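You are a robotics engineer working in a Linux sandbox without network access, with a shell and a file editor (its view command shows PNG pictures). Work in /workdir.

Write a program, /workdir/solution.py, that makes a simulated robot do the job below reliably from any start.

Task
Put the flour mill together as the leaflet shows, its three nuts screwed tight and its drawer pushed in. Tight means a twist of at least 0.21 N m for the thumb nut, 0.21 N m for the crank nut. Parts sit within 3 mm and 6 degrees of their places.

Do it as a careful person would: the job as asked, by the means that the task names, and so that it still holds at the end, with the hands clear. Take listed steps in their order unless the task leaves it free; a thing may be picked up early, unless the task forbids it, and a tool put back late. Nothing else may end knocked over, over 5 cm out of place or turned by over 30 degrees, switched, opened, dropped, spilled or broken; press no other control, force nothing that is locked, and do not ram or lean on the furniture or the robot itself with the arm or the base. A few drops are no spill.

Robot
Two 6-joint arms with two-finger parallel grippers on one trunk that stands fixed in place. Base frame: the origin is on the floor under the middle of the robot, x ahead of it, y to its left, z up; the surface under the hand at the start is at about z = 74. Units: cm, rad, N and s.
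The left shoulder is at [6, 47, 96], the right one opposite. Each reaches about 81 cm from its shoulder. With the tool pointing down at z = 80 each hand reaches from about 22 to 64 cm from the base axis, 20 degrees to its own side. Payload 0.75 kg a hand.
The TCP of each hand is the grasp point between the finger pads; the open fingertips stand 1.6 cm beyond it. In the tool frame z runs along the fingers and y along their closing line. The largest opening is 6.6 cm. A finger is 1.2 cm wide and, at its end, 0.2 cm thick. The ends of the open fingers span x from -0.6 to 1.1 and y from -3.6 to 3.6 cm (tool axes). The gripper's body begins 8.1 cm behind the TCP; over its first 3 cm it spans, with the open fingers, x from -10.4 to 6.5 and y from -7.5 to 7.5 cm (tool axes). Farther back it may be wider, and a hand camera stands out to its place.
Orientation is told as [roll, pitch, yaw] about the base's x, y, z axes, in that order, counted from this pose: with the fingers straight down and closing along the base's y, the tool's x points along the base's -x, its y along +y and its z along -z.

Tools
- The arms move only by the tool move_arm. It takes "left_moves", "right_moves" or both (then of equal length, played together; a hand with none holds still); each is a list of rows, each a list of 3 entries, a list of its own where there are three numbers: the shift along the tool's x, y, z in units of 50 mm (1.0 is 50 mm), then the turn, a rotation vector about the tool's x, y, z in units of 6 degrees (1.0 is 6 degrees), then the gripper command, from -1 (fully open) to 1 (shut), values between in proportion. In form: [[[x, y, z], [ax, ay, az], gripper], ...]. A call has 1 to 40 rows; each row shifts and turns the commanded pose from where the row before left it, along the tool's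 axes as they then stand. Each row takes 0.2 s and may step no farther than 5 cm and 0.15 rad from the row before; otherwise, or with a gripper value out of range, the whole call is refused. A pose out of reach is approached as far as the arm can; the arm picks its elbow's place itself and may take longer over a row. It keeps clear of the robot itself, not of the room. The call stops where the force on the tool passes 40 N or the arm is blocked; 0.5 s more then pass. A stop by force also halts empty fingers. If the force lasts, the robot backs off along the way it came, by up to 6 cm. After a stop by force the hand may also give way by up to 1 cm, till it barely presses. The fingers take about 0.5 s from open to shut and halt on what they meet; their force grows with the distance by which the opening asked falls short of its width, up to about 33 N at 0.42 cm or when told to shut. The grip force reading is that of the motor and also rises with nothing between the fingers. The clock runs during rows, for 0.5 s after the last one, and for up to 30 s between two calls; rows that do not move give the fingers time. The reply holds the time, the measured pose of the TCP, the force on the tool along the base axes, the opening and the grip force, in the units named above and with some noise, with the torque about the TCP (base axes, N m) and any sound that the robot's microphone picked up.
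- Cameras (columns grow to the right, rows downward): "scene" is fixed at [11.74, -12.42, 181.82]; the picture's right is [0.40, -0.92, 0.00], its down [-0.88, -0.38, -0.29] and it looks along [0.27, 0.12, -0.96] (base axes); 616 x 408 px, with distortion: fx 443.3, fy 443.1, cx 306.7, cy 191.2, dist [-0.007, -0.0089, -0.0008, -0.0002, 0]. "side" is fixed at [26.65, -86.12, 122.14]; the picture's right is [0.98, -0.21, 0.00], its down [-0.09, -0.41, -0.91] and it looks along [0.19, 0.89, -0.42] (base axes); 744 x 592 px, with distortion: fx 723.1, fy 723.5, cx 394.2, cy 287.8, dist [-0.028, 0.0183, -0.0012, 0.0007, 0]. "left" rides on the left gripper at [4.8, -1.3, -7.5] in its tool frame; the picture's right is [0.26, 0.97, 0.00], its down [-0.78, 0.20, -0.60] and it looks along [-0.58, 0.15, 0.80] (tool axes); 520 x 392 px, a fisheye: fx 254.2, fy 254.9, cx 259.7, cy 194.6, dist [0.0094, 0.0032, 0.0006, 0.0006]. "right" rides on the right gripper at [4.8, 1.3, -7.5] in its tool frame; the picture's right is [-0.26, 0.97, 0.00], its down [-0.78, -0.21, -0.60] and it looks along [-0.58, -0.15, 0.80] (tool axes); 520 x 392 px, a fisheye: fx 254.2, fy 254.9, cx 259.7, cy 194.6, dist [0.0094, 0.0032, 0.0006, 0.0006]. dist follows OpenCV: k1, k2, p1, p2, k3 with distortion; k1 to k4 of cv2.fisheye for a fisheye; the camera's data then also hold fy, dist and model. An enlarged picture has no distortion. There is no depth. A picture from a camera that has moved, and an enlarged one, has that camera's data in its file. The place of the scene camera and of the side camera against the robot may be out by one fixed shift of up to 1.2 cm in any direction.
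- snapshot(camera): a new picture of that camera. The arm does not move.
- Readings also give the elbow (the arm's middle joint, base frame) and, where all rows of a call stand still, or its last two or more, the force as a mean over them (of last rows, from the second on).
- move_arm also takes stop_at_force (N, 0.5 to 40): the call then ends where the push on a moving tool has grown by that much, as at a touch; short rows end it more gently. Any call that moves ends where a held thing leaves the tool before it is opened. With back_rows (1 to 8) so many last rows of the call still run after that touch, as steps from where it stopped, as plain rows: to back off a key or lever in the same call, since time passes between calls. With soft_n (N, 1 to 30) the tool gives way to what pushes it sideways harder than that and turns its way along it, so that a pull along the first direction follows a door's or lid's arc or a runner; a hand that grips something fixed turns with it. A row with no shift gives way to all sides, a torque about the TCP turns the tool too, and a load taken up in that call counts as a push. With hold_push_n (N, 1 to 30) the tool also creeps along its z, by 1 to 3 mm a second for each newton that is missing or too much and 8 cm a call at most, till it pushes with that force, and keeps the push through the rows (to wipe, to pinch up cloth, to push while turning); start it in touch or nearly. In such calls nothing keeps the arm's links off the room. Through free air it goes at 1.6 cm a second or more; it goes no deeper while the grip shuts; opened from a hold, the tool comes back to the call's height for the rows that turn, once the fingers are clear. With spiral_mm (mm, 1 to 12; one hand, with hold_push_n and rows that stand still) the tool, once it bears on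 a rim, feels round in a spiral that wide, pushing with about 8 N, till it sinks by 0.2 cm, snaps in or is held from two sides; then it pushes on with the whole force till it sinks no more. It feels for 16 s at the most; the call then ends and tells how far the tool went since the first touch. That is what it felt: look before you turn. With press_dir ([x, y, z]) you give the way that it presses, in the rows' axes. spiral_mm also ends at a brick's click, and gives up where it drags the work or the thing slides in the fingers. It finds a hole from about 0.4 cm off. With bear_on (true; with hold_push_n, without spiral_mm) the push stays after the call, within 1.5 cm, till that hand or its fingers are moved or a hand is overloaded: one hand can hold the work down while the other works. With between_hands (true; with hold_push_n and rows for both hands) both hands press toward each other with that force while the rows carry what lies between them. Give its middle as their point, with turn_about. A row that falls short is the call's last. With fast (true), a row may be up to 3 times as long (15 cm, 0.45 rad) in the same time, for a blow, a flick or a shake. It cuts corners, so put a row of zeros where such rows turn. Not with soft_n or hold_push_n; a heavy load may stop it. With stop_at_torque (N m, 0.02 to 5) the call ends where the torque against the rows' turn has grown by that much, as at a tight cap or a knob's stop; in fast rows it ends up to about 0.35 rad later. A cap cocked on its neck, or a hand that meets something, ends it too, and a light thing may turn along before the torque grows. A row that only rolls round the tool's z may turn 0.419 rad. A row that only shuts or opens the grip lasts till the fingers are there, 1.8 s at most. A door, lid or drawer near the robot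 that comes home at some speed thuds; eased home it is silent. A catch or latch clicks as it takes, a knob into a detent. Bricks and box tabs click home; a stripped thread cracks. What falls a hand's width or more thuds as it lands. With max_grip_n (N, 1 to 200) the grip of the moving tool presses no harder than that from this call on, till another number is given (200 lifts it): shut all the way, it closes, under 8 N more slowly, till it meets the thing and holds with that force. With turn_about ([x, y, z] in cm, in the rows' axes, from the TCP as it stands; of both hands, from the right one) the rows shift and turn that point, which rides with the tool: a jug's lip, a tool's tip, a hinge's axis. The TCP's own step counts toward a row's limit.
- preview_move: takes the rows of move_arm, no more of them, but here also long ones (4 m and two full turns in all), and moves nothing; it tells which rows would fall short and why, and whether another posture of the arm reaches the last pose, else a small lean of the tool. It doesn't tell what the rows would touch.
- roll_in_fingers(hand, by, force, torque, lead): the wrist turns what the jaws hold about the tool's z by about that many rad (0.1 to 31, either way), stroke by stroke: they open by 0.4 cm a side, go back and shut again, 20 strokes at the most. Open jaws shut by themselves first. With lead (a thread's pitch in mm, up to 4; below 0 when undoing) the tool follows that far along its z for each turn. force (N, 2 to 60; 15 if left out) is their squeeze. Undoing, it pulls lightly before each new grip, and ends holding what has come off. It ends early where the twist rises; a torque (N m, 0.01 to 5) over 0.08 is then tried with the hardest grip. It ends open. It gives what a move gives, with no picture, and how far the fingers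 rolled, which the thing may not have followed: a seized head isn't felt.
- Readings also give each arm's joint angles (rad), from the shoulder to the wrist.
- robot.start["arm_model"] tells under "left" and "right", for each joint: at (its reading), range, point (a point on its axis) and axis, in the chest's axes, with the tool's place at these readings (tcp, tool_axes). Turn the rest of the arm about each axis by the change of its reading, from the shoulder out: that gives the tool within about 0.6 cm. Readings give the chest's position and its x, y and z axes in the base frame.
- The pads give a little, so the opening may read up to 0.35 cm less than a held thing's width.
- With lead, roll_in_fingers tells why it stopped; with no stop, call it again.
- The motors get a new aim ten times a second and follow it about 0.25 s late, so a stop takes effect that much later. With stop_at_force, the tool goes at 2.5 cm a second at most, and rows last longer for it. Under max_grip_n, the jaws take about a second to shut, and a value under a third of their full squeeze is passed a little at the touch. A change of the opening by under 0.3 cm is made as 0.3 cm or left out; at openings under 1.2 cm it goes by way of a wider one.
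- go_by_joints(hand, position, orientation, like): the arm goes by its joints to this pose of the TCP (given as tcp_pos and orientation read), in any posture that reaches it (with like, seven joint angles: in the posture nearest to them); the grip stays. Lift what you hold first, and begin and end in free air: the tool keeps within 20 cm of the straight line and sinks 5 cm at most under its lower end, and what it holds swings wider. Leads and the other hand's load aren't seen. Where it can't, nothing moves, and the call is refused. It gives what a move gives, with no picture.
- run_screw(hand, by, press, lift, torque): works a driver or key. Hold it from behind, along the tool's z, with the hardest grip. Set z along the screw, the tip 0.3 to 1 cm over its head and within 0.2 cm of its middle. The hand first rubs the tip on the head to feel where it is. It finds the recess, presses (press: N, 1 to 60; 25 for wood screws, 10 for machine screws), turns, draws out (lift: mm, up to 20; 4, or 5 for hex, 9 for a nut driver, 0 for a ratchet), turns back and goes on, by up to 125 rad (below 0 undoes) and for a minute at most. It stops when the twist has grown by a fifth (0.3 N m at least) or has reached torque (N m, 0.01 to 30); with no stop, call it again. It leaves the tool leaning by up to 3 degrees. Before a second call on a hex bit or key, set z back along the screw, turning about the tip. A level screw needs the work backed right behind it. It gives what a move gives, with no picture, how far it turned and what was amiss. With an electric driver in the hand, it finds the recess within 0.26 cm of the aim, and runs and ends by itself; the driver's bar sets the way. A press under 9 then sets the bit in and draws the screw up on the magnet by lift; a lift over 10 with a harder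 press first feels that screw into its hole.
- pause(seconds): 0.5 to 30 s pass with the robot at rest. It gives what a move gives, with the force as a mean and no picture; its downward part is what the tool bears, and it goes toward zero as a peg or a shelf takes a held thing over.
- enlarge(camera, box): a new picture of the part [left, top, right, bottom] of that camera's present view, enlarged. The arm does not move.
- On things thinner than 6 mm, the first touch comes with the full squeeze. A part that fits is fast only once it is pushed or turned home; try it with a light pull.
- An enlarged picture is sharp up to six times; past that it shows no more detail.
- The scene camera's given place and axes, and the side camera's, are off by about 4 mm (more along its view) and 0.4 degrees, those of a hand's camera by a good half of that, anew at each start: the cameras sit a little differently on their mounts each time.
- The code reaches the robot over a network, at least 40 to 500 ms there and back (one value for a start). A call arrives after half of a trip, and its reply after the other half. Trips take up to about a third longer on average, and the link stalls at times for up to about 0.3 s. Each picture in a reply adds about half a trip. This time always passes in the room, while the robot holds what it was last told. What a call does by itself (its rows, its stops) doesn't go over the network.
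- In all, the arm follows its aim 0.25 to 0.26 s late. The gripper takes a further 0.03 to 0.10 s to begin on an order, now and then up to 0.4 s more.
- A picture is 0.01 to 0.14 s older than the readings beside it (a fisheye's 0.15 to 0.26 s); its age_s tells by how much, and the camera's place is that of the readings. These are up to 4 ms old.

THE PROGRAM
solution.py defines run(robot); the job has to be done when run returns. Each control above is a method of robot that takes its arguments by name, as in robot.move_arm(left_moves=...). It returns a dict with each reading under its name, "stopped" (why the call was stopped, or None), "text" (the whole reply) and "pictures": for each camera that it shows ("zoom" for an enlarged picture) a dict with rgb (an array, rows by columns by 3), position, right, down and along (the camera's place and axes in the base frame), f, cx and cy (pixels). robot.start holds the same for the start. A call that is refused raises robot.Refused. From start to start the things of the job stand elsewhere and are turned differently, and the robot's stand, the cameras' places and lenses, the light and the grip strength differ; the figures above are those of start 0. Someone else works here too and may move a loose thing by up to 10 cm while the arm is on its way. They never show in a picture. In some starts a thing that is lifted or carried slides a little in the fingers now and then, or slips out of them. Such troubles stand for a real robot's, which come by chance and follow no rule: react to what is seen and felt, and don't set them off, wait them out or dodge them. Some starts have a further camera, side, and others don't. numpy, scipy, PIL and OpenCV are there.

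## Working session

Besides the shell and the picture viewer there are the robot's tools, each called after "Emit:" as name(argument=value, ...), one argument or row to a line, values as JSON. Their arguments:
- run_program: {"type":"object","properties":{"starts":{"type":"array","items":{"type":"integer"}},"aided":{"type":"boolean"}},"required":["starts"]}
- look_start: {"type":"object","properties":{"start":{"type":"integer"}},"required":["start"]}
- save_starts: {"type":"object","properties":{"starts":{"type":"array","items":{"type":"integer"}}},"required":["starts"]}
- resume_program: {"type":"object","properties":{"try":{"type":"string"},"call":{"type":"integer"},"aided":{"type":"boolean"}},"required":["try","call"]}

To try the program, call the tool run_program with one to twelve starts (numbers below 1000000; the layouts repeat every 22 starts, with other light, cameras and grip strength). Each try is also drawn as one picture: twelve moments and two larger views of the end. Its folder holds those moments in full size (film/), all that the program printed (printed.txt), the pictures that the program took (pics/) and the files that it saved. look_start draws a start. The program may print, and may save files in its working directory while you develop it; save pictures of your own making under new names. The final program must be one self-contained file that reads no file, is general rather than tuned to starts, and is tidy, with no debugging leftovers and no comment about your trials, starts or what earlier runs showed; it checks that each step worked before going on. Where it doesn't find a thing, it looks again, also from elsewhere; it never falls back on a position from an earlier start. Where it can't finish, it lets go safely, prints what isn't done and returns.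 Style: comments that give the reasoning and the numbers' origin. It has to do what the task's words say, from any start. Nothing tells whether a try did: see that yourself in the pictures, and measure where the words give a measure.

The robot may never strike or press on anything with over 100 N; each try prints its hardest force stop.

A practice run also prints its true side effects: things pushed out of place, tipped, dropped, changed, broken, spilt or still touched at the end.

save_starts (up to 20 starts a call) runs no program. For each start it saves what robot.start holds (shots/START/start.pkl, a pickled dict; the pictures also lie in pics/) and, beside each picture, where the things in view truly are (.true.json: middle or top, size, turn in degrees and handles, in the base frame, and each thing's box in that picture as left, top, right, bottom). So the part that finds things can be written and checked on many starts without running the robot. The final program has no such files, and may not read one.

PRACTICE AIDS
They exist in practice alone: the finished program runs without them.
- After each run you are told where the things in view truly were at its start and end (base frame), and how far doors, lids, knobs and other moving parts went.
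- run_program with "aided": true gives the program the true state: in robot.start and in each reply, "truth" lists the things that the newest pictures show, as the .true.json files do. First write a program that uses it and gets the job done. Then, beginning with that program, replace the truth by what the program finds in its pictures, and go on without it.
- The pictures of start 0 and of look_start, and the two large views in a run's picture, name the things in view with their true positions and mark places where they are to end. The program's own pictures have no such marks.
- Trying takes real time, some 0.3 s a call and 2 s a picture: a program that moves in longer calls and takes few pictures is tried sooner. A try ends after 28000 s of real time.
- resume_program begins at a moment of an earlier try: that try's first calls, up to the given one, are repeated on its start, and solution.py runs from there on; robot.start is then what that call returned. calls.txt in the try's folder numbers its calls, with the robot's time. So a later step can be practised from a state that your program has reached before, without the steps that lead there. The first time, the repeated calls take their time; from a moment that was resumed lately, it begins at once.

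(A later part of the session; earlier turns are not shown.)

```bash
cd /workdir; cat src/85_nuts.py src/88_base.py src/90_job.py
```

```text
# ---------------------------------------------------------------------------
# Nuts. The hand cannot stand upright over the mill, which is too far away for
# that; so it stays tilted and swings about the thread's axis, stroke by stroke.
# ---------------------------------------------------------------------------

SWING_STEP = 7.5 * DEG
PITCH = 0.1          # of an M6 thread
Swing = collections.namedtuple("Swing", "merit hand first last")


def best_swing(world, arm, nut, without=(), also=()):
    """The best clockwise stroke, of 45 to 135 degrees, on a nut that sits on its thread; or None."""
    space, n = Space(world, arm, (nut, *without), also), round(2 * math.pi / SWING_STEP)
    axis = world.base.pose @ flat(*nut.local[:3, 3])
    swings = []
    for hand, toll in KINDS[nut.kind].holds.values():
        eases = [ease(arm, space, [raised(spun(axis, k * SWING_STEP) @ hand, by) for by in (0, -0.3)], open_for(nut.kind))
                 for k in range(n)]
        for first, length in itertools.product(range(n), range(6, 19)):
            run = [eases[(first - k) % n] for k in range(length + 1)]
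            if None not in run:
                swings.append(Swing(2 * math.log(length) + 0.5 * (min(run) + np.mean(run)) - toll,
                                    hand, first * SWING_STEP, (first - length) * SWING_STEP))
    return max(swings, key=lambda swing: swing.merit, default=None)


class Spanner:
    """A hand at work on a nut whose seat is a pose in the base's axes."""

    def __init__(self, world, arm, nut, seat, swing):
        self.world, self.arm, self.nut, self.seat, self.hand = world, arm, nut, seat, swing.hand
        self.opening = open_for(nut.kind)
        # The twist is read about every 33 degrees, so that it is not always at the same spot of the nut's eight sides.
        self.marks = np.linspace(swing.first, swing.last, round((swing.first - swing.last) / (33 * DEG)) + 1)
        self.angle = swing.first

    @property
    def height(self):
        return self.nut.local[2, 3] - self.seat[2, 3]

    def hand_at(self, angle, by=0.0):
        return self.world.base.pose @ flat(*self.seat[:2, 3], self.nut.local[2, 3] + by, angle) @ self.hand

    def swing(self, goal, by=0.0):
        """Returns the moment about the vertical (N m) at the end. Briskly, because a grip that slips creeps."""
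        angles = np.linspace(self.angle, goal, int(abs(goal - self.angle) / 0.13) + 2)[1:]
        self.angle = goal
        self.arm.follow([self.arm.need(self.hand_at(angle, by)) for angle in angles], self.arm.opening > 0)
        return self.arm.reply[self.arm.side + "_moment"][2]

    def look(self):
        """The mill creeps over the table under the side loads of the strokes."""
        world, nut = self.world, self.nut
        world.base.loosen(sigmas((0.04, 0.04, 0), (0, 0, 0.3)))
        nut.loosen(sigmas((0, 0, 0.04), 0))
        world.belief.forget(nut.index[5:], [10 * DEG])
        picture = world.close_up(self.arm.side, nut, border=2.0)
        world.see(picture, world.base, PUSHED)
        if not world.see(picture, nut, (sigmas((0.01, 0.01, 0.3), 0.1),)):
            raise Trouble(f"the {nut.kind} is not seen on its thread")

    def stroke(self, marks):
        """Grip, turn through the marks, and yield the moment at each."""
        close_in(self.arm, self.hand_at(self.angle), 0.15)
        shut_on(self.arm, self.nut, KINDS[self.nut.kind].width)
        for mark in marks:
            turned = self.angle - mark
            moment = self.swing(mark, -0.15)     # bearing down a little starts the thread
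            sunk = min(PITCH * turned / (2 * math.pi), max(self.height, 0))
            self.nut.local = flat(*self.nut.local[:3, 3] - sunk * UP, mark)
            yield moment


def screw_down(world, arm, nut, seat, swing):
    """Run the nut down and tighten it, till the fingers feel well over the 0.21 N m that are asked for."""
    spanner = Spanner(world, arm, nut, seat, swing)
    marks = spanner.marks
    arm.grip(spanner.opening)
    travel(world, arm, backed(spanner.hand_at(marks[0]), 3.0))
    survey(world, arm)
    spanner.look()
    arm.follow(arm.line(spanner.hand_at(marks[0]), 0.6))
    # The joints' own friction shows in the moment; a stroke with open fingers tells how much of it.
    idle = np.array([spanner.swing(mark) for mark in marks[1:]])
    note('   swing', arm.side, marks / DEG, 'idle', idle)
    felt, turned, start = 0.0, 0.0, spanner.height
    for count in itertools.count():
        arm.grip(spanner.opening)
        spanner.swing(marks[0])
        near = spanner.height < 0.17
        if near or count % 2 == 0:
            spanner.look()
        if turned > (start - max(spanner.height, 0)) / PITCH * 2 * math.pi + 6 * math.pi:
            raise Trouble(f"the {nut.kind} turns, but does not draw tight")
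        turned += marks[0] - marks[-1]
        pieces = slice(None) if near else slice(-1, None)
        for moment, bias in zip(spanner.stroke(marks[1:][pieces]), idle[pieces]):
            # A reading is good to about 0.1 N m. It takes one of 0.45, or two of 0.33, or three of 0.29.
            felt += max(0.0, moment - bias - 0.2)
            note('   stroke', count, 'h %.2f gap %.2f twist %.2f' % (spanner.height, arm.gap, moment - bias))
            if felt >= 0.25:
                withdraw(arm, spanner.opening)
                spanner.look()
                if spanner.height > 0.25:
                    raise Trouble(f"the {nut.kind} binds above its seat")
                return


def tighten_thumb_nut(world, nut, seat):
    swings = [(best_swing(world, arm, nut, (world.other(arm),)), arm) for arm in world.arms]
    swing, arm = max(swings, key=lambda pair: pair[0].merit if pair[0] else -np.inf)
    if not swing:
        raise Trouble("no hand can turn the thumb nut")
    park(world, world.other(arm))
    screw_down(world, arm, nut, seat, swing)
# ---------------------------------------------------------------------------
# Moving the base. It is too heavy to lift, but slides when led by a stud.
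# ---------------------------------------------------------------------------

STUD_HOLDS = pinches((0, 0, PLATE_TOP + 2.5), (42, 35, 50))
FOOT = np.array([(x, y, 0) for x in np.linspace(-8.5, 8.5, 18) for y in np.linspace(-6.2, 6.2, 13)])
RUN_IN = np.array([(x, y, 0) for x in np.linspace(-4, 4, 9) for y in np.linspace(-22, -7, 16)])  # the drawer's


def crowded(thing, points, room):
    """Whether the thing, as far as it is lower than the mill, comes this near to points on the table."""
    cloud = apply(thing.pose, thing.cloud)
    cloud = cloud[cloud[:, 2] < TABLE + 8]
    return cKDTree(cloud[:, :2]).query(points[:, :2], distance_upper_bound=room)[0].min() < room


def awkwardness(world, T):
    """How badly the base stands at T: mostly the cm by which the work lies beyond easy reach."""
    def far(arm, x):
        return norm((apply(T, (x, 0, 0)) - arm.shoulder)[:2])

    # With the hand tilted, an arm works well up to 70 cm from its shoulder, and just manages 73.
    feeder = min(world.arms, key=lambda arm: norm(arm.shoulder - world.all("spindle")[0].pose[:3, 3]))
    over = sum(max(0.0, far(arm, 0) - 69.5) for arm in world.arms)
    over += max(0.0, far(feeder, -STUD_X) - 72.5, far(feeder, STUD_X) - 72.5)
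    # The drawer has to be pushed away from a shoulder, over a clear table.
    facing = max(unit((T[:3, 3] - arm.shoulder) * (1, 1, 0)) @ T[:3, 1] for arm in world.arms)
    blocked = any(crowded(t, apply(T, RUN_IN), 1.0) for t in world.things if t.kind in ("board", "leaflet"))
    return over + 40 * max(0.0, 0.6 - facing) + 20 * blocked


def base_moves(T):
    """Shifts along the studs' line by the leading stud, and turns about one stud by the other: (stud, poses)."""
    for side in (-1, 1):
        for length in range(2, 13):
            yield side * STUD_X, [T @ pose((side * d, 0, 0)) for d in arc(0, length, 1.5)]
        for angle in np.arange(30, 121, 15) * DEG:
            for turn in (angle, -angle):
                yield side * STUD_X, [T @ flat(-side * STUD_X, 0, 0, a) @ pose((side * STUD_X, 0, 0)) for a in arc(0, turn, 0.15)]


def stud_hold(world, stud, path, without):
    """The best (ease, arm, hand) to lead the base along. The pads would slip, so the stud has to go the way they close."""
    motion = unit(apply(inverse(path[0]) @ path[1], (stud, 0, 0)) - (stud, 0, 0))
    plans = []
    for arm in world.arms:
        now, later = (Space(world, arm, without=(world.other(arm), *without, *more)) for more in ((), (world.base,)))
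        for hand, toll in STUD_HOLDS.values():
            hand = shifted(hand, (stud, 0, 0))
            if abs(hand[:3, 1] @ motion) > 0.85:
                eases = [ease(arm, now, [path[0] @ hand, backed(path[0] @ hand, HOVER)], 4.0),
                         ease(arm, later, [T @ hand for T in path] + [backed(path[-1] @ hand, 3.0)], 4.0)]
                if None not in eases:
                    plans.append((min(eases) - toll + 8 * (abs(hand[:3, 1] @ motion) - 1), arm, hand))
    return max(plans, key=lambda plan: plan[0], default=None)


def drag(world, arm, hand, path):
    base = world.base
    park(world, world.other(arm))
    reach_for(world, arm, base, hand, 4.0)
    shut_on(arm, base, 0.65)
    start, push = base.pose @ inverse(path[0]), 4.0
    for before, after in zip(path, path[1:]):
        goal = start @ after @ hand
        forward = unit(apply(after @ hand, PAD) - apply(before @ hand, PAD))
        while True:
            arm.follow(arm.line(goal, 0.6), False, push * forward, PAD)
            behind = arm.miss(goal, PAD)[:3] @ forward
            note('   drag', round(push), round(behind, 2), arm.gap, arm.reply[arm.side + "_ft_force"])
            push += float(np.clip(3 * behind, -3, 4))
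            if behind < 0.8:
                break
            if push > 30 or not has_width(arm, 0.65):
                raise Trouble("the base does not slide")
    arm.relax()
    base.reset(None, flat(*(arm.pose @ inverse(hand))[:2, 3], TABLE, yaw_of(start @ path[-1])), PUSHED[1])
    withdraw(arm, 4.0)


def place_base(world):
    """Where the base stands too far off for one arm, or with its opening turned away, move it first."""
    base = world.base
    for _ in range(6):
        now, choices = awkwardness(world, base.pose), []
        for stud, path in base_moves(base.pose):
            swept = np.concatenate([apply(T, FOOT) for T in path[1:]])
            # A move has to be worth its trouble, and the more so for each part that is in its way.
            gain = now - awkwardness(world, path[-1]) - 1.2 - 0.1 * len(path)
            if gain > 0 and world.on_table(apply(path[-1], FOOT)[:, :2]):
                inside = [t for t in world.things if t is not base and crowded(t, swept, 0.8)]
                if all(KINDS[t.kind].holds for t in inside):
                    choices.append((gain - 0.7 * len(inside), stud, path, inside, swept))
        for gain, stud, path, inside, swept in sorted(choices, key=lambda choice: -choice[0]):
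            plan = stud_hold(world, stud, path, inside) if gain > 0 else None
            if plan:
                break
        else:
            return
        note('base move', round(now, 1), round(gain, 1), stud, path[-1][:2, 3], round(yaw_of(path[-1]) / DEG), [t.kind for t in inside], plan[1].side)
        if inside:
            set_aside(world, inside[0], keep_off=[swept])
        else:
            drag(world, plan[1], plan[2], path)
            park(world, plan[1])
            base.known = False
            find_all(world)
# ---------------------------------------------------------------------------
# The job
# ---------------------------------------------------------------------------

# The leaflet's steps. seat: the part's foot in the base's axes, from the heights of what lies under it;
# gates: how far above that it meets the tip of a stud, a shoulder or a hole; low: where the hand lets go.
Step = collections.namedtuple("Step", "name kind seat gates low", defaults=(0.0,))
STEPS = [
    Step("lower bushing", "bushing", (0, 0, 5.75), [1.05]),
    Step("spindle", "spindle", (0, 0, 5.85), [1.8]),
    Step("cone burr", "burr", (0, 0, 8.2), [13.15, 2.45]),
    Step("burr housing", "housing", (0, 0, PLATE_TOP), [12.2]),
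    Step("first spacer", "spacer", (STUD_X, 0, 7.56), [11.44]),
    Step("second spacer", "spacer", (-STUD_X, 0, 7.56), [11.44]),
    Step("hopper", "hopper", (0, 0, 10.72), [10.6, 0.68]),
    Step("bridge", "bridge", (0, 0, 16.36), [5.0, 2.64]),
    Step("upper bushing", "bushing", (0, 0, 16.31), [5.04, 1.05]),
    Step("first thumb nut", "thumb nut", (-STUD_X, 0, 17.36), [1.64], 0.65),
    Step("second thumb nut", "thumb nut", (STUD_X, 0, 17.36), [1.64], 0.65),
    Step("crank", "crank", (0, 0, CRANK_FOOT), [3.05, 1.77]),
    Step("crank nut", "crank nut", (0, 0, 20.3), [1.05], 0.65),
    Step("drawer", "drawer", (0, -2.16, 1.2), [9.5], 4.2),
]
TRIES = 6


class Fitting:
    """One step of the leaflet, with what is known about it from one try to the next."""

    def __init__(self, world, step):
        self.world, self.step = world, step
        self.thing = self.way = None
        self.on = False
        self.axes = pose(R=rot((math.pi / 2, 0, 0))) if step.kind == "drawer" else np.eye(4)
        self.fold = {"crank": 4, "crank nut": ROUND}.get(step.kind, KINDS[step.kind].fold)

    @property
    def seat(self):
        world, yaw = self.world, 0.0
        if self.step.kind == "spindle":  # its square is set so that either hand can bring the crank straight on
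            left, right = (apply(inverse(world.base.pose), arm.shoulder) for arm in world.arms)
            yaw = np.angle(sum(np.exp(4j * math.atan2(y, x)) for x, y, _ in (left, right))) / 4
        elif self.step.kind in ("burr", "crank"):
            yaw = yaw_of(world.all("spindle")[0].local)
        return flat(*self.step.seat, yaw)

    @property
    def course(self):
        """The pose at which the hand lets go, and the shift from there to where the way begins."""
        frame, step = self.world.base.pose @ self.seat, self.step
        out = (frame @ self.axes)[:3, 2]
        return shifted(frame, step.low * out), (step.gates[0] + 2.5 - step.low) * out

    def choose(self):
        """Of two like parts, the one that is easier to bring; the one on this stud's side is preferred."""
        world = self.world
        loose = [thing for thing in world.all(self.step.kind) if thing.parent is None]
        if len(loose) == 1:
            return loose[0]
        there = both(world, loose[0], *self.course)

        def worth(thing):
            plan = best_plan(both(world, thing, thing.pose), there)
            aside = apply(inverse(world.base.pose), thing.pose[:3, 3])[0]
            return (plan.ease if plan else -20) + 0.01 * self.step.seat[0] * aside
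        return max(loose, key=worth)

    def way_for(self, arm, turn):
        # The drawer has 0.4 cm of room above it; it is carried in at half of that.
        return Way(self.world, arm, raised(spun(self.seat, turn), 0.2 * (self.step.kind == "drawer")), self.axes)

    def take_up(self):
        """Get the part into a hand, and onto its way."""
        world, thing, gate = self.world, self.thing, self.step.gates[0]
        if thing.parent is world.base:    # it is stuck on its way
            here = both(world, thing, thing.pose, 0 * UP)
            plan = best_plan(here, here)
            if not plan:
                raise Trouble(f"no hand can get at the {thing.kind}")
            take(world, thing, plan, 0 * UP)
            now = yaw_of(inverse(world.base.pose @ self.seat) @ thing.pose)
            self.way = self.way_for(plan.arm, now - wrap(now, 2 * math.pi / self.fold))
            return
        if thing.parent is not None and not self.way.is_open(self.step.low, gate + 2.5):
            put_down(world, thing.parent, free_places(world, thing)[0])    # it has slid, and needs a new hold
        if thing.parent is None:
            self.way = self.way_for(*fetch(world, thing, *self.course, self.fold))
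        self.way.approach(gate)
        if not self.way.is_open(self.step.low, gate + 1.0):
            raise Trouble(f"the {thing.kind} has slid in the fingers")

    def put_on(self):
        world, thing, step = self.world, self.thing, self.step
        self.take_up()
        way = self.way
        pass_gates(way, step.gates)
        if "nut" in step.kind:   # it stops where its thread takes
            way.sink(step.low - 0.1, 0.5, 3.0)
        else:
            work_down(way, step.low + 0.25, 1.5, 6.0)
            way.go(step.low - 0.1, push=2.0 * (step.low == 0))
        note('   seat', way.offset[:3], way.offset[3:] / DEG)
        if not let_go(world, way.arm, world.base):
            thing.known = False
            raise Trouble(f"the {thing.kind} is not seen in its place")
        self.check()

    def check(self):
        """The part is to sit within 3 mm and 6 degrees; once seen there, it is known to rest on its seat."""
        thing, step = self.thing, self.step
        x, y, height = apply(inverse(self.seat @ self.axes), thing.local[:3, 3])
        note('   check', step.name, round(x, 2), round(y, 2), round(height, 2), round(lean_of(thing.local) / DEG, 1), round(yaw_of(thing.local) / DEG))
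        if math.hypot(x, y) > 0.5 or lean_of(thing.local) > 8 * DEG or height > step.low + (0.5 if step.low else 0.25):
            raise Trouble(f"the {thing.kind} is not home")
        place = apply(self.seat @ self.axes, (0, 0, height if step.low else 0))
        thing.reset(self.world.base, flat(*place, yaw_of(thing.local)), sigmas(0.03, (0.25, 0.25, 2)))
        if step.kind == "crank":
            seat_crank(self.world, thing, yaw_of(thing.local), 2)
        self.on = True

    def secure(self):
        world, thing, kind = self.world, self.thing, self.step.kind
        if kind == "thumb nut":
            tighten_thumb_nut(world, thing, self.seat)
        elif kind == "crank nut":
            tighten_crank_nut(world, thing, self.seat)
        elif kind == "drawer":
            push_drawer(world, thing, self.seat)
        if "nut" in kind:
            thing.local = self.seat
        if kind not in ("spindle", "crank"):     # these two go on turning
            world.absorb(thing)

    def sort_out(self):
        """After a mishap: get the hands free of the work, and learn where the part is now."""
        world, thing, way = self.world, self.thing, self.way
        for arm in world.arms:
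            if arm.held and holds_still(world, arm):
                if way and way.arm is arm and norm(way.offset[:2]) < 1.5 and way.height < self.step.gates[0] + 1.0:
                    way.aside = np.zeros(3)
                    way.go(self.step.gates[0] + 1.5)
                continue
            if arm.held:
                arm.held.hang_on(None)
                arm.held.known, arm.held = False, None
            get_clear(world, arm)
        if thing and not thing.known and way and not self.on:
            self.seek_on_way()

    def seek_on_way(self):
        """A part that left the fingers over its place has slid down to its seat, or to one of its gates."""
        world, thing, way = self.world, self.thing, self.way
        for name in (way.arm.side, "side", "scene"):
            for height in [self.step.low] + self.step.gates if name in world.cameras else []:
                thing.reset(world.base, way.seat @ self.axes @ pose(height * UP) @ inverse(self.axes), SLID[0])
                if world.look(name, thing, SLID[1:]) and thing.support > 0.45:
                    thing.known = True
                    return
        thing.hang_on(None)

    def attempt(self):
        find_all(self.world)
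        if not self.thing or self.thing.parent is None:
            self.thing = self.choose()
        if not self.on and self.thing.parent is self.world.base:
            with contextlib.suppress(Trouble):
                self.check()
        if not self.on:
            self.put_on()
        self.secure()


def holds_still(world, arm):
    """Whatever keeps the fingers apart is still between them, however it has slid."""
    arm.grip(0)
    if arm.gap < 0.15:
        return False
    world.look(arm.side, arm.held, [(2.5 ** 2) * slip for slip in map(arm.held.wander, slips(arm))], 2.0)
    return True


def get_clear(world, arm):
    """Open an empty hand, and draw it back from whatever it is near."""
    if arm.opening == 0:
        arm.grip(arm.gap + 1.5)
    if Space(world, arm).hand_room(arm.pose, arm.q, arm.gap) < 1.0:
        arm.follow(arm.line(raised(backed(arm.pose, 3.0), 0.5), 0.6), free=False)


def keep_at(name, attempt, sort_out):
    for left in range(TRIES - 1, -1, -1):
        try:
            if left < TRIES - 1:
                sort_out()
            return attempt()
        except Trouble as trouble:
            if not left:
                raise
            print(f"{name}: {trouble}; trying again")


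def prepare(world):
    """Fold the arms away, out of the cameras' view, and learn how the hands' cameras sit."""
    for arm in world.arms:
        arm.rest()
        arm.follow(joint_line(arm.q, arm.need(rest_pose(arm))))     # up and outward, over everything
        world.set_camera(arm)


def leave(world):
    """Set down whatever is still in a hand, and take the hands away."""
    for arm in world.arms:
        with contextlib.suppress(Trouble, IndexError):
            if arm.held:
                put_down(world, arm, free_places(world, arm.held)[0])
        with contextlib.suppress(Trouble):
            if not arm.held:
                get_clear(world, arm)
                park(world, arm)


def run(robot):
    world, to_do = World(robot), list(STEPS)

    def all_clear():
        for arm in world.arms:
            get_clear(world, arm)
        find_all(world)

    try:
        prepare(world)
        keep_at("base", lambda: (find_all(world), get_bearings(world), place_base(world)), all_clear)
        while to_do:
            note('#####', to_do[0].name, world)
            fitting = Fitting(world, to_do[0])
            keep_at(to_do[0].name, fitting.attempt, fitting.sort_out)
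            to_do.pop(0)
        keep_at("crank", lambda: turn_crank(world, world.all("crank")[0], 0.0, 2.5 * DEG), all_clear)
        print("The mill is put together.")
    except Trouble as trouble:
        print(f"Stopped: {trouble}. Not done: {', '.join(step.name for step in to_do) or 'aligning the crank'}.")
    leave(world)
```

```bash
cd /workdir; cat src/50_arm.py src/60_world.py
```

```text
# ---------------------------------------------------------------------------
# An arm. Its angles here are: waist (azimuth), upper arm (from the vertical),
# elbow's bend, forearm's roll, wrist's bend and the tool's roll.
# ---------------------------------------------------------------------------

# Links, the upper arm's crook and the joints' ranges are those of robot.start["arm_model"].
LINKS, CROOK = np.array([30.585, 30.0, 19.973]), 0.197
# Elbow and wrist keep a little bent: stretched out they could not take up the sag.
LEAST = np.array([-2.9, -1.5, 0.25, -2.9, 0.25, -2.95])
MOST = np.array([2.9, 1.38, 2.8, 2.9, 2.13, 2.95])
# A joint stops short of its aim by its sag and its friction (rad, and rad per N m of weight).
SAG = np.array([0, 2.03, 1.65, 8.0, 2.0, 0]) / 1000
STICK = np.array([2.5, 4.6, 3.5, 2.3, 3.0, 2.3]) / 1000
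STICK_BY_LOAD = np.array([0, 1.0, 0.55, 0, 0, 0]) / 1000
STIFFNESS = np.array([43, 265, 227, 10.4, 37, 10.4])       # N m per rad, from how the tool yields
# The hidden error: joint offsets, flex under weight, link lengths, shoulder, tool, and a rest
# that changes with the posture.
HIDDEN = np.concatenate([np.array([1.2, 0.8, 0.8, 2.5, 2.5, 3.0]) * DEG, [0.0005, 0.002, 0.005], [0.15, 0.15],
                         sigmas(0.4, 0.3), sigmas(0.04, 0.12), sigmas(0.07, 0.15)])


LATTICE = np.array(list(itertools.product(range(-3, 4), repeat=3)), float)


def turn_y(a):
    c, s = math.cos(a), math.sin(a)
    return np.array([[c, 0, s], [0, 1, 0], [-s, 0, c]])


def turn_z(a):
    c, s = math.cos(a), math.sin(a)
    return np.array([[c, -s, 0], [s, c, 0], [0, 0, 1]])


def chain(q, links=LINKS):
    """Seen from the shoulder: the tool's pose, and a point on each joint and its axis."""
    waist = turn_z(q[0])
    forearm = waist @ turn_y(q[1] + q[2])
    rolled = forearm @ turn_z(q[3])
    R = rolled @ turn_y(q[4]) @ turn_z(q[5])
    elbow = links[0] * (waist @ turn_y(q[1]))[:, 2]
    wrist = elbow + links[1] * forearm[:, 2]
    return (pose(wrist + links[2] * R[:, 2], R), np.array([0 * UP, 0 * UP, elbow, wrist, wrist, wrist]),
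            np.array([UP, waist[:, 1], waist[:, 1], forearm[:, 2], rolled[:, 1], R[:, 2]]))


def unchain(T, links=LINKS):
    """The angles for a pose seen from the shoulder, and how far it lies out of reach."""
    x, y, z = T[:3, 3] - links[2] * T[:3, 2]
    span = math.sqrt(x * x + y * y + z * z)
    bend = math.acos(min(1.0, max(-1.0, (span ** 2 - links[0] ** 2 - links[1] ** 2) / (2 * links[0] * links[1]))))
    upper = math.atan2(math.hypot(x, y), z) - math.atan2(links[1] * math.sin(bend), links[0] + links[1] * math.cos(bend))
    waist = math.atan2(y, x)
    R = (turn_z(waist) @ turn_y(upper + bend)).T @ T[:3, :3]
    q = [waist, upper, bend, math.atan2(R[1, 2], R[0, 2]), math.atan2(math.hypot(R[0, 2], R[1, 2]), R[2, 2]),
         math.atan2(R[2, 1], -R[2, 0])]
    return np.array(q), max(0.0, span - links[0] - links[1])


def joint_slopes(q, point=(0, 0, 0)):
    """How each joint moves a point of the tool and turns the tool, in the room's axes."""
    T, points, axes = chain(q)
    return np.concatenate([np.cross(axes, apply(T, point) - points).T, axes.T])


def weight_torques(q):
    """N m on each joint from upper arm, forearm and hand, taken as three point masses (kg)."""
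    T, points, axes = chain(q)
    torques = np.zeros(6)
    for mass, place, n in ((0.93, 0.74 * points[2], 2), (1.14, 0.47 * points[2] + 0.53 * points[3], 4),
                           (0.96, apply(T, (-2, 0, -10)), 6)):
        lever = place - points[:n]
        torques[:n] += 0.0981 * mass * (lever[:, 0] * axes[:n, 1] - lever[:, 1] * axes[:n, 0])
    return torques


def play(q):
    """The least and the most by which the commands can lead the joints without moving them."""
    torques = weight_torques(q)
    friction = STICK + STICK_BY_LOAD * np.abs(torques)
    return -SAG * torques - friction, -SAG * torques + friction


def link_mesh(q):
    """Upper arm and forearm as square beams, seen from the shoulder."""
    _, points, axes = chain(q)
    mesh = Mesh()
    for a, b in ((points[1], points[2]), (points[2], points[3])):
        across = np.array([axes[1], np.cross(unit(b - a), axes[1])])
        mesh.hull([end + 4 * np.array(corner) @ across for end in (a, b + 4 * unit(b - a))
                   for corner in itertools.product((-1, 1), repeat=2)])
    return mesh


class Arm:
    """Knows where its tool truly is, and drives it there in spite of sag and friction."""

    def __init__(self, robot, belief, side):
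        self.robot, self.belief, self.side = robot, belief, side
        self.sign = 1 if side == "left" else -1
        self.shoulder = np.array([6.0, 47.0 * self.sign, 96.0])
        self.hidden = np.zeros(len(HIDDEN))
        self.index = belief.add(self, HIDDEN)
        self.q = None
        self.take(robot.start)
        self.aim = self.q.copy()          # the angles that the motors aim at, as far as they can be told
        self.opening = WIDEST
        self.held = None
        self.moving = False
        self.palm = palm_mesh(-1.3 * self.sign)
        self.palm_cloud = self.palm.cloud(0.8)

    # --- what is known

    def take(self, reply):
        self.reply = reply
        self.gap = reply[self.side + "_finger_gap"]
        self.read(pose(reply[self.side + "_tcp_pos"], from_rpy(reply[self.side + "_orientation"])))

    def read(self, told):
        q = unchain(shifted(told, -self.shoulder))[0]
        if self.q is not None:  # the farther the arm goes, the less of the unexplained error stays
            keep = math.exp(-norm(q - self.q) ** 1.5 / 0.5)
            rest, cov = self.index[-6:], self.belief.cov
            self.hidden[-6:] *= keep
            cov[rest] *= keep
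            cov[:, rest] *= keep
            cov[rest, rest] += (1 - keep ** 2) * HIDDEN[-6:] ** 2
        self.q, self._pose = q, None

    def nudge(self, change):
        self.hidden += change
        self._pose = None

    def loosen(self, spread):
        self.belief.cov[self.index[-6:], self.index[-6:]] += np.square(spread)

    def _errors(self, q):
        h = self.hidden
        bent = h[:6].copy()
        bent[[1, 2, 4]] += h[6:9] * (weight_torques(q)[[1, 2, 4]] - (9, 5, 0))
        return bent, LINKS + (h[9], h[10], 0), pose(self.shoulder) @ twist(h[11:17]), twist(h[17:23] + h[23:])

    def pose_at(self, q):
        bent, links, shoulder, tool = self._errors(q)
        return shoulder @ chain(q + bent, links)[0] @ tool

    @property
    def pose(self):
        if self._pose is None:
            self._pose = self.pose_at(self.q)
        return self._pose

    def slopes(self):
        T, points, _ = chain(self.q + self.hidden[:6])
        back = T[:3, :3].T
        joints = np.kron(np.eye(2), back) @ joint_slopes(self.q + self.hidden[:6])
        links = np.pad(back @ unit([points[2], points[3] - points[2]]).T, ((0, 3), (0, 0)))
        J = np.zeros((6, len(self.belief.cov)))
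        J[:, self.index] = np.hstack([joints, joints[:, [1, 2, 4]] * (weight_torques(self.q)[[1, 2, 4]] - (9, 5, 0)),
                                      links, adjoint(inverse(T)), np.eye(6), np.eye(6)])
        return J

    def angles_for(self, T, slack=0.0):
        """The readings at which the tool truly has this pose, or None if they are out of range."""
        q = unchain(shifted(T, -self.shoulder))[0]
        bent, links, shoulder, tool = self._errors(q)
        q, beyond = unchain(inverse(shoulder) @ T @ inverse(tool), links)
        q = q - self._errors(q - bent)[0]
        return None if beyond or (q < LEAST - slack).any() or (q > MOST + slack).any() else q

    def need(self, T):
        q = self.angles_for(T, 0.09)
        if q is None:
            raise Trouble(f"a pose is out of the {self.side} arm's reach")
        return q

    # --- moving

    def row(self, shift=(0, 0, 0), turn=(0, 0, 0)):
        return [[float(v) / 5 for v in shift], [float(v) / (6 * DEG) for v in turn],
                float(np.clip(1 - 2 * self.opening / WIDEST, -1, 1))]

    def rows_to(self, aims):
        rows, here = [], chain(self.aim)[0]
        for aim in aims:
            goal = chain(aim)[0]
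            whole = untwist(inverse(here) @ goal)
            for left in range(int(max(norm(whole[:3]) / 4.8, norm(whole[3:]) / 0.145)) + 1, 0, -1):
                step = between(here, goal, 1 / left)
                rows.append(self.row(*untwist(inverse(here) @ step).reshape(2, 3)))
                here = step
        self.aim = np.array(aims[-1])
        return rows

    def aims_for(self, path):
        """The commands that bring the joints along these angles; a joint that is to stay keeps its own."""
        aims, aim, before = [], self.aim, self.q
        for q in path:
            least, most = play(q)
            aim, before = np.where(q > before, q + most, np.where(q < before, q + least, aim)), q
            aims.append(aim)
        return aims

    def send(self, rows, **options):
        self.moving = True
        for first in range(0, len(rows), 40):
            self.take(self.robot.move_arm(**{self.side + "_moves": rows[first:first + 40]}, **options))
            why = self.reply["stopped"]
            if why:
                self.rest()
                raise Trouble(f"the {self.side} arm was stopped: {why}")

    def settle(self):
        """A picture is up to 0.26 s older than its readings, so the arm has to have stood for that long."""
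        if self.moving:
            self.moving = False
            self.take(self.robot.pause(seconds=0.5))
            self.loosen(sigmas(0.02, 0.05))

    def learn(self, before, expected, share):
        """In free air, joints that end elsewhere than expected tell where their motors truly aim."""
        self.aim = self.aim + share * (expected != before) * (self.q - expected)
        self.aim = np.clip(self.aim, *(self.q + edge for edge in play(self.q)))

    def follow(self, path, free=True, push=None, point=(0, 0, 0)):
        """Go along a list of angles, and push with this force (N, in the room's axes) at a point of the tool."""
        before, aims = self.q, self.aims_for(path)
        if push is not None:
            aims = [aim + push @ joint_slopes(q, point)[:3] / 100 / STIFFNESS for aim, q in zip(aims, path)]
        self.send(self.rows_to(aims))
        if free:
            self.learn(before, path[-1], 0.9)

    def relax(self):
        """Take the push off, so that the hand does not spring forward as it opens."""
        self.send(self.rows_to([np.clip(self.aim, *(self.q + edge for edge in play(self.q)))]))

    def rest(self):
        """Command the pose at which the arm stands, after a call that left its command unknown."""
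        self.aim = self.q + np.mean(play(self.q), 0)
        T = shifted(chain(self.aim)[0], self.shoulder)
        a = self.aim * (-self.sign, 1, 1, -self.sign, 1, -self.sign)
        self.take(self.robot.go_by_joints(hand=self.side, position=T[:3, 3].tolist(), orientation=to_rpy(T),
                                          like=[a[0], a[1] - CROOK, 0.0, a[2] + CROOK, a[3], a[4], a[5]]))

    def line(self, goal, step=1.0, start=None):
        """The angles along the straight way to a pose, `step` cm to a row."""
        start = self.pose if start is None else start
        whole = untwist(inverse(start) @ goal)
        n = int(max(norm(whole[:3]) / step, norm(whole[3:]) / (0.05 * step))) + 1
        return [self.need(between(start, goal, k / n)) for k in range(1, n + 1)]

    def miss(self, goal, point):
        """How far a point of the tool, and the tool's axes, are from the goal; in the room's axes."""
        return np.concatenate([apply(goal, point) - apply(self.pose, point),
                               rot_vector(goal[:3, :3] @ self.pose[:3, :3].T)])

    def shift_rows(self, steps):
        """Rows that shift the command by these steps in the room, and do not turn it."""
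        T = chain(self.aim)[0]
        self.aim = unchain(shifted(T, np.sum(steps, 0)))[0]
        return [self.row(step @ T[:3, :3]) for step in np.asarray(steps, float)]

    def inch(self, way, point, free=True):
        """Move a point of the tool a short way, to about 0.3 mm.

        The robot takes turns of the tool in steps of 0.01 rad, which throws the joints off by a
        millimetre or two. So this only shifts the command, by what the joints' friction calls for.
        Returns how far the point has stayed behind.
        """
        before, start = self.q, apply(self.pose, point)
        least, most = play(before)
        J = joint_slopes(before, point)[:3]
        by_shift = np.linalg.inv(joint_slopes(self.aim))[:, :3]
        best = np.array(way, float)
        for reach in (0.25, 0.12, 0.06, 0.03, 0.012):
            trials = best + reach * LATTICE
            aims = self.aim + trials @ by_shift.T
            ends = np.clip(before, aims - most, aims - least)
            cost = (np.square(((ends - before) @ J.T - way) * (1, 1, 0.35)).sum(1)
                    + 0.002 * np.square(trials - way).sum(1))
            best, expected = trials[cost.argmin()], ends[cost.argmin()]
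        n = int(norm(best) / 0.4) + 1
        self.send(self.shift_rows([best / n] * n))
        if free:
            self.learn(before, expected, 0.6)
        return start + J @ (expected - before) - apply(self.pose, point)

    def grip(self, opening, **options):
        self.opening = min(opening, WIDEST)
        self.send([self.row()] * 2, **options)
# ---------------------------------------------------------------------------
# Seeing: fitting the shapes to pictures, and keeping track of everything
# ---------------------------------------------------------------------------

def search(picture, points, directions, T, root):
    """The twist, within the prior whose root is given, at which the edges match the picture best.

    All shifts in the picture are tried at once, for a few steps along the two ways in which the
    prior changes the outline most.
    """
    pixels, normals = in_picture(picture, T, points, directions)
    flow = np.stack([pixel_slopes(picture, T, points, np.tile(axis, (len(points), 1))) @ root
                     for axis in np.eye(2)], 1)
    shift = flow.mean(0)
    spread = shift @ shift.T + np.eye(2)
    _, size, modes = np.linalg.svd(np.einsum("nk,nkj->nj", normals, flow - shift), full_matrices=False)
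    size /= math.sqrt(len(points))
    reach = min(3.5 * math.sqrt(np.linalg.eigvalsh(spread)[1]), 0.6 * picture.width)
    if reach < 5 and size[0] < 1.5:
        return np.zeros(6), 1
    shrink = int(np.clip(max(reach / 30, size[0] / 4, size[1] / 2) + 1, 1, max(1, pixels.std(0).min() / 6)))
    counts = [min(int(2.5 * s / (2.0 * shrink) + 0.5), most) for s, most in zip(size, (7, 2))]
    few = slice(None, None, len(points) // 200 + 1)
    best = -np.inf, None
    for a, b in itertools.product(*[np.linspace(-2.5, 2.5, 2 * n + 1) if n else (0,) for n in counts]):
        trial, turned = in_picture(picture, T @ twist(root @ (a * modes[0] + b * modes[1])), points, directions)
        trial += pixels.mean(0) - trial.mean(0)
        scores, steps = slide_scores(picture, trial[few], turned[few], reach, shrink)
        grid = np.stack(np.meshgrid(steps, steps), -1)
        scores = scores - 0.003 * (a * a + b * b + (grid @ np.linalg.inv(spread) * grid).sum(-1))
        if scores.max() > best[0]:
            best = scores.max(), trial + grid.reshape(-1, 2)[scores.argmax()]
    x = np.zeros(6)
    A = flow.reshape(-1, 6) / (shrink * math.sqrt(len(points) / 20))
    for _ in range(3):
        rest = best[1] - picture.project(apply(T @ twist(root @ x), points))
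        x += np.linalg.solve(A.T @ A + np.eye(6), A.T @ rest.ravel() / (shrink * math.sqrt(len(points) / 20)) - x)
    return root @ x, shrink


Match = collections.namedtuple("Match", "twist slopes surprise support oddness count")


def fit(picture, mesh, T, prior, screens):
    """Fit a mesh, expected at T in the camera's axes. None if too little of it is in view."""
    root = np.linalg.cholesky(prior + np.diag(sigmas(0.003, 0.01) ** 2))
    scale = picture.f / norm(apply(T, mesh.middle))          # pixels to the cm
    spacing = float(np.clip(0.1 * scale, 2.0, 5.0))
    points, directions = outline(picture, mesh, T, screens, spacing)
    if len(points) < 20:
        return None
    x, shrink = search(picture, points, directions, T, root)
    fine = max(0.8, 0.012 * scale)                           # the shapes are good to about 0.12 mm
    stiffness = np.linalg.inv(root @ root.T)
    for sigma in np.geomspace(max(2.0 * shrink, 2.2 * fine), fine, 4):
        start = T @ twist(x)
        points, directions = outline(picture, mesh, start, screens, spacing)
        if len(points) < 20:
            return None
        pixels, normals = in_picture(picture, start, points, directions)
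        offsets, clearness = picture.edges_across(pixels, normals, max(4.0, 3 * sigma))
        J, change = pixel_slopes(picture, start, points, normals), np.zeros(6)
        for _ in range(4):
            found, sure = snap(offsets, clearness, J @ change, sigma)
            # Neighbours err alike: all points together count as 30 independent ones at most.
            weights = sure * min(0.3, 30 / (sure.sum() + 1e-9)) / min(sigma, 2 * fine) ** 2
            H, g = J.T @ (J * weights[:, None]), J.T @ (weights * found)
            change = np.linalg.solve(H + stiffness, g - stiffness @ x)
        before, x = x, untwist(twist(x) @ twist(change))
    values, vectors = np.linalg.eigh(root.T @ H @ root)
    values = np.sqrt(np.maximum(values, 1e-9))
    A = (vectors * values).T @ np.linalg.inv(root)
    surprise = A @ (x - change) + (vectors / values).T @ root.T @ g
    return Match(x, A, surprise, float(sure.mean()), math.sqrt(x @ stiffness @ x), len(points))


def merit(match):
    """The share of the edges that were found, less a toll for a pose that is far from the expected one."""
    return match.support - 0.03 * max(0.0, match.oddness - 3.5)


class Thing(Frame):
    def __init__(self, belief, kind, mesh):
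        super().__init__(belief, None, np.eye(4), np.ones(6))
        self.kind, self.mesh, self.cloud = kind, mesh, mesh.cloud(0.45)
        self.known = False


class Camera(Frame):
    def __init__(self, belief, name, data, arm=None):
        self.name, self.lens, self.arm = name, Picture(data), arm
        if arm:
            self.told = inverse(shifted(chain(arm.q)[0], arm.shoulder)) @ self.lens.told
            super().__init__(belief, arm, self.told, sigmas((0.16, 0.16, 0.3), 0.25))
        else:
            super().__init__(belief, None, self.lens.told, sigmas((0.6, 0.6, 0.9), 0.45))


ON_TABLE = sigmas((0.02, 0.02, 0.01), (0.05, 0.05, 0.1))


class World:
    def __init__(self, robot):
        self.robot, self.belief = robot, Belief()
        self.arms = [Arm(robot, self.belief, side) for side in ("left", "right")]
        self.cameras = {name: Camera(self.belief, name, data, next((a for a in self.arms if a.side == name), None))
                        for name, data in robot.start["pictures"].items()}
        self.things, self.base = [], None
        self.table = None                 # the hull of all that has been seen to stand on it
        self.fence = np.zeros((0, 3))     # beyond it stand other people's things

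    def add(self, kind, mesh):
        self.things.append(Thing(self.belief, kind, mesh))
        return self.things[-1]

    def absorb(self, part):
        """A part that sits for good becomes a piece of the mill."""
        self.base.mesh = self.base.mesh.joined(part.mesh, part.local)
        self.base.cloud = np.concatenate([self.base.cloud, apply(part.local, part.cloud)])
        self.things.remove(part)

    def all(self, kind):
        return [thing for thing in self.things if thing.kind == kind]

    def missing(self):
        return [thing for thing in self.things if not thing.known]

    def on_table(self, points):
        return (points @ self.table.equations[:, :2].T + self.table.equations[:, 2]).max() < 2.0

    def other(self, arm):
        return self.arms[arm is self.arms[0]]

    def shoot(self, name, points=None, border=0.0):
        """A new picture; given points in the room, an enlargement of where they are (None if out of view)."""
        camera = self.cameras[name]
        lens = camera.lens
        for arm in self.arms:
            arm.settle()
        if points is None:
            data = self.robot.snapshot(camera=name)["pictures"][name]
        else:
            seen = apply(inverse(camera.pose), points)
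            pixels = lens.project(seen)
            inside = (seen[:, 2] > 0) & lens.holds(pixels, 0)
            if inside.sum() < 5:
                return None
            pad = border * lens.f / np.linalg.norm(seen[inside], axis=1).min() + 2
            low, high = pixels[inside].min(0) - pad, pixels[inside].max(0) + pad
            half = np.maximum((high - low) / 2, lens.height / 12)   # sharp up to six times
            box = np.clip([(low + high) / 2 - half, (low + high) / 2 + half], 0, (lens.width, lens.height))
            if lens.model == "fisheye" and half.max() > 150:  # hardly larger than the whole picture
                return self.shoot(name)
            data = self.robot.enlarge(camera=name, box=[int(round(v)) for v in box.ravel()])["pictures"]["zoom"]
        picture = Picture(data)
        picture.camera = camera
        if camera.arm:
            camera.arm.read(picture.told @ inverse(camera.told))
        return picture

    def screens(self, camera, thing):
        """The triangles of all that may hide the thing, in the camera's axes."""
        view = inverse(camera.pose)
        middle = apply(view @ thing.pose, thing.mesh.middle)
        pieces = [(t.mesh, t.pose) for t in self.things if t.known and t is not thing]
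        for arm in self.arms:
            pieces.append((finger_mesh(round(arm.gap, 2)), arm.pose))
            if arm is not camera.arm:
                pieces += [(arm.palm, arm.pose), (link_mesh(arm.q), pose(arm.shoulder))]
        triangles = [np.zeros((0, 3, 3))]
        for mesh, T in pieces:
            centre = apply(view @ T, mesh.middle)
            share = np.clip(centre @ middle / (middle @ middle), 0, 1)
            if norm(centre - share * middle) < mesh.radius + thing.mesh.radius + 2:
                triangles.append(apply(view @ T, mesh.triangles))
        return np.concatenate(triangles)

    def match(self, picture, thing, wider=None):
        T, J = thing.seen_from(picture.camera)
        prior = J @ self.belief.cov @ J.T
        if wider is not None:
            prior = prior + thing.wander(wider)
        return fit(picture, thing.mesh, T, prior, self.screens(picture.camera, thing))

    def see(self, picture, thing, moves=()):
        """Take in what the picture shows of the thing. False if it is not there, None if out of view.

        `moves` are spreads, ever wider, by which it may have moved unseen. One of them is taken
        where it explains the picture clearly better.
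        """
        best, moved = self.match(picture, thing) if picture else None, None
        if best is None:
            return None
        for spread in moves:
            if merit(best) > 0.68:    # as good as it gets
                break
            other = self.match(picture, thing, spread)
            if other and merit(other) > merit(best) + 0.05:
                best, moved = other, spread
        if merit(best) < 0.36:
            return False
        if moved is not None:
            thing.loosen(moved)
        self.accept(picture, thing, best)
        return True

    def accept(self, picture, thing, match):
        self.belief.update(match.slopes @ thing.seen_from(picture.camera)[1], match.surprise, np.eye(6))
        thing.support = match.support

    def close_up(self, name, *things, border=0.8):
        return self.shoot(name, np.concatenate([apply(t.pose, t.cloud[::5]) for t in things]), border)

    def look(self, name, thing, moves=(), border=0.8):
        return self.see(self.close_up(name, thing, border=border), thing, moves)

    def set_camera(self, arm):
        """Learn how the hand's camera sits on its mount from where it sees the fingers."""
        camera = self.cameras[arm.side]
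        for opening in (WIDEST, 3.0):
            arm.grip(opening)
            picture = self.shoot(arm.side, apply(arm.pose, block((-1, 1.3), (-opening / 2 - 0.7, opening / 2 + 0.7), (-1.5, 1.6))))
            T = inverse(camera.local)
            J = np.zeros((6, len(self.belief.cov)))
            J[:, camera.index] = -adjoint(camera.local)
            match = fit(picture, finger_mesh(round(arm.gap, 2), -2.5), T, J @ self.belief.cov @ J.T, None)
            if match and match.support > 0.3:
                self.belief.update(match.slopes @ J, match.surprise, np.eye(6))
```

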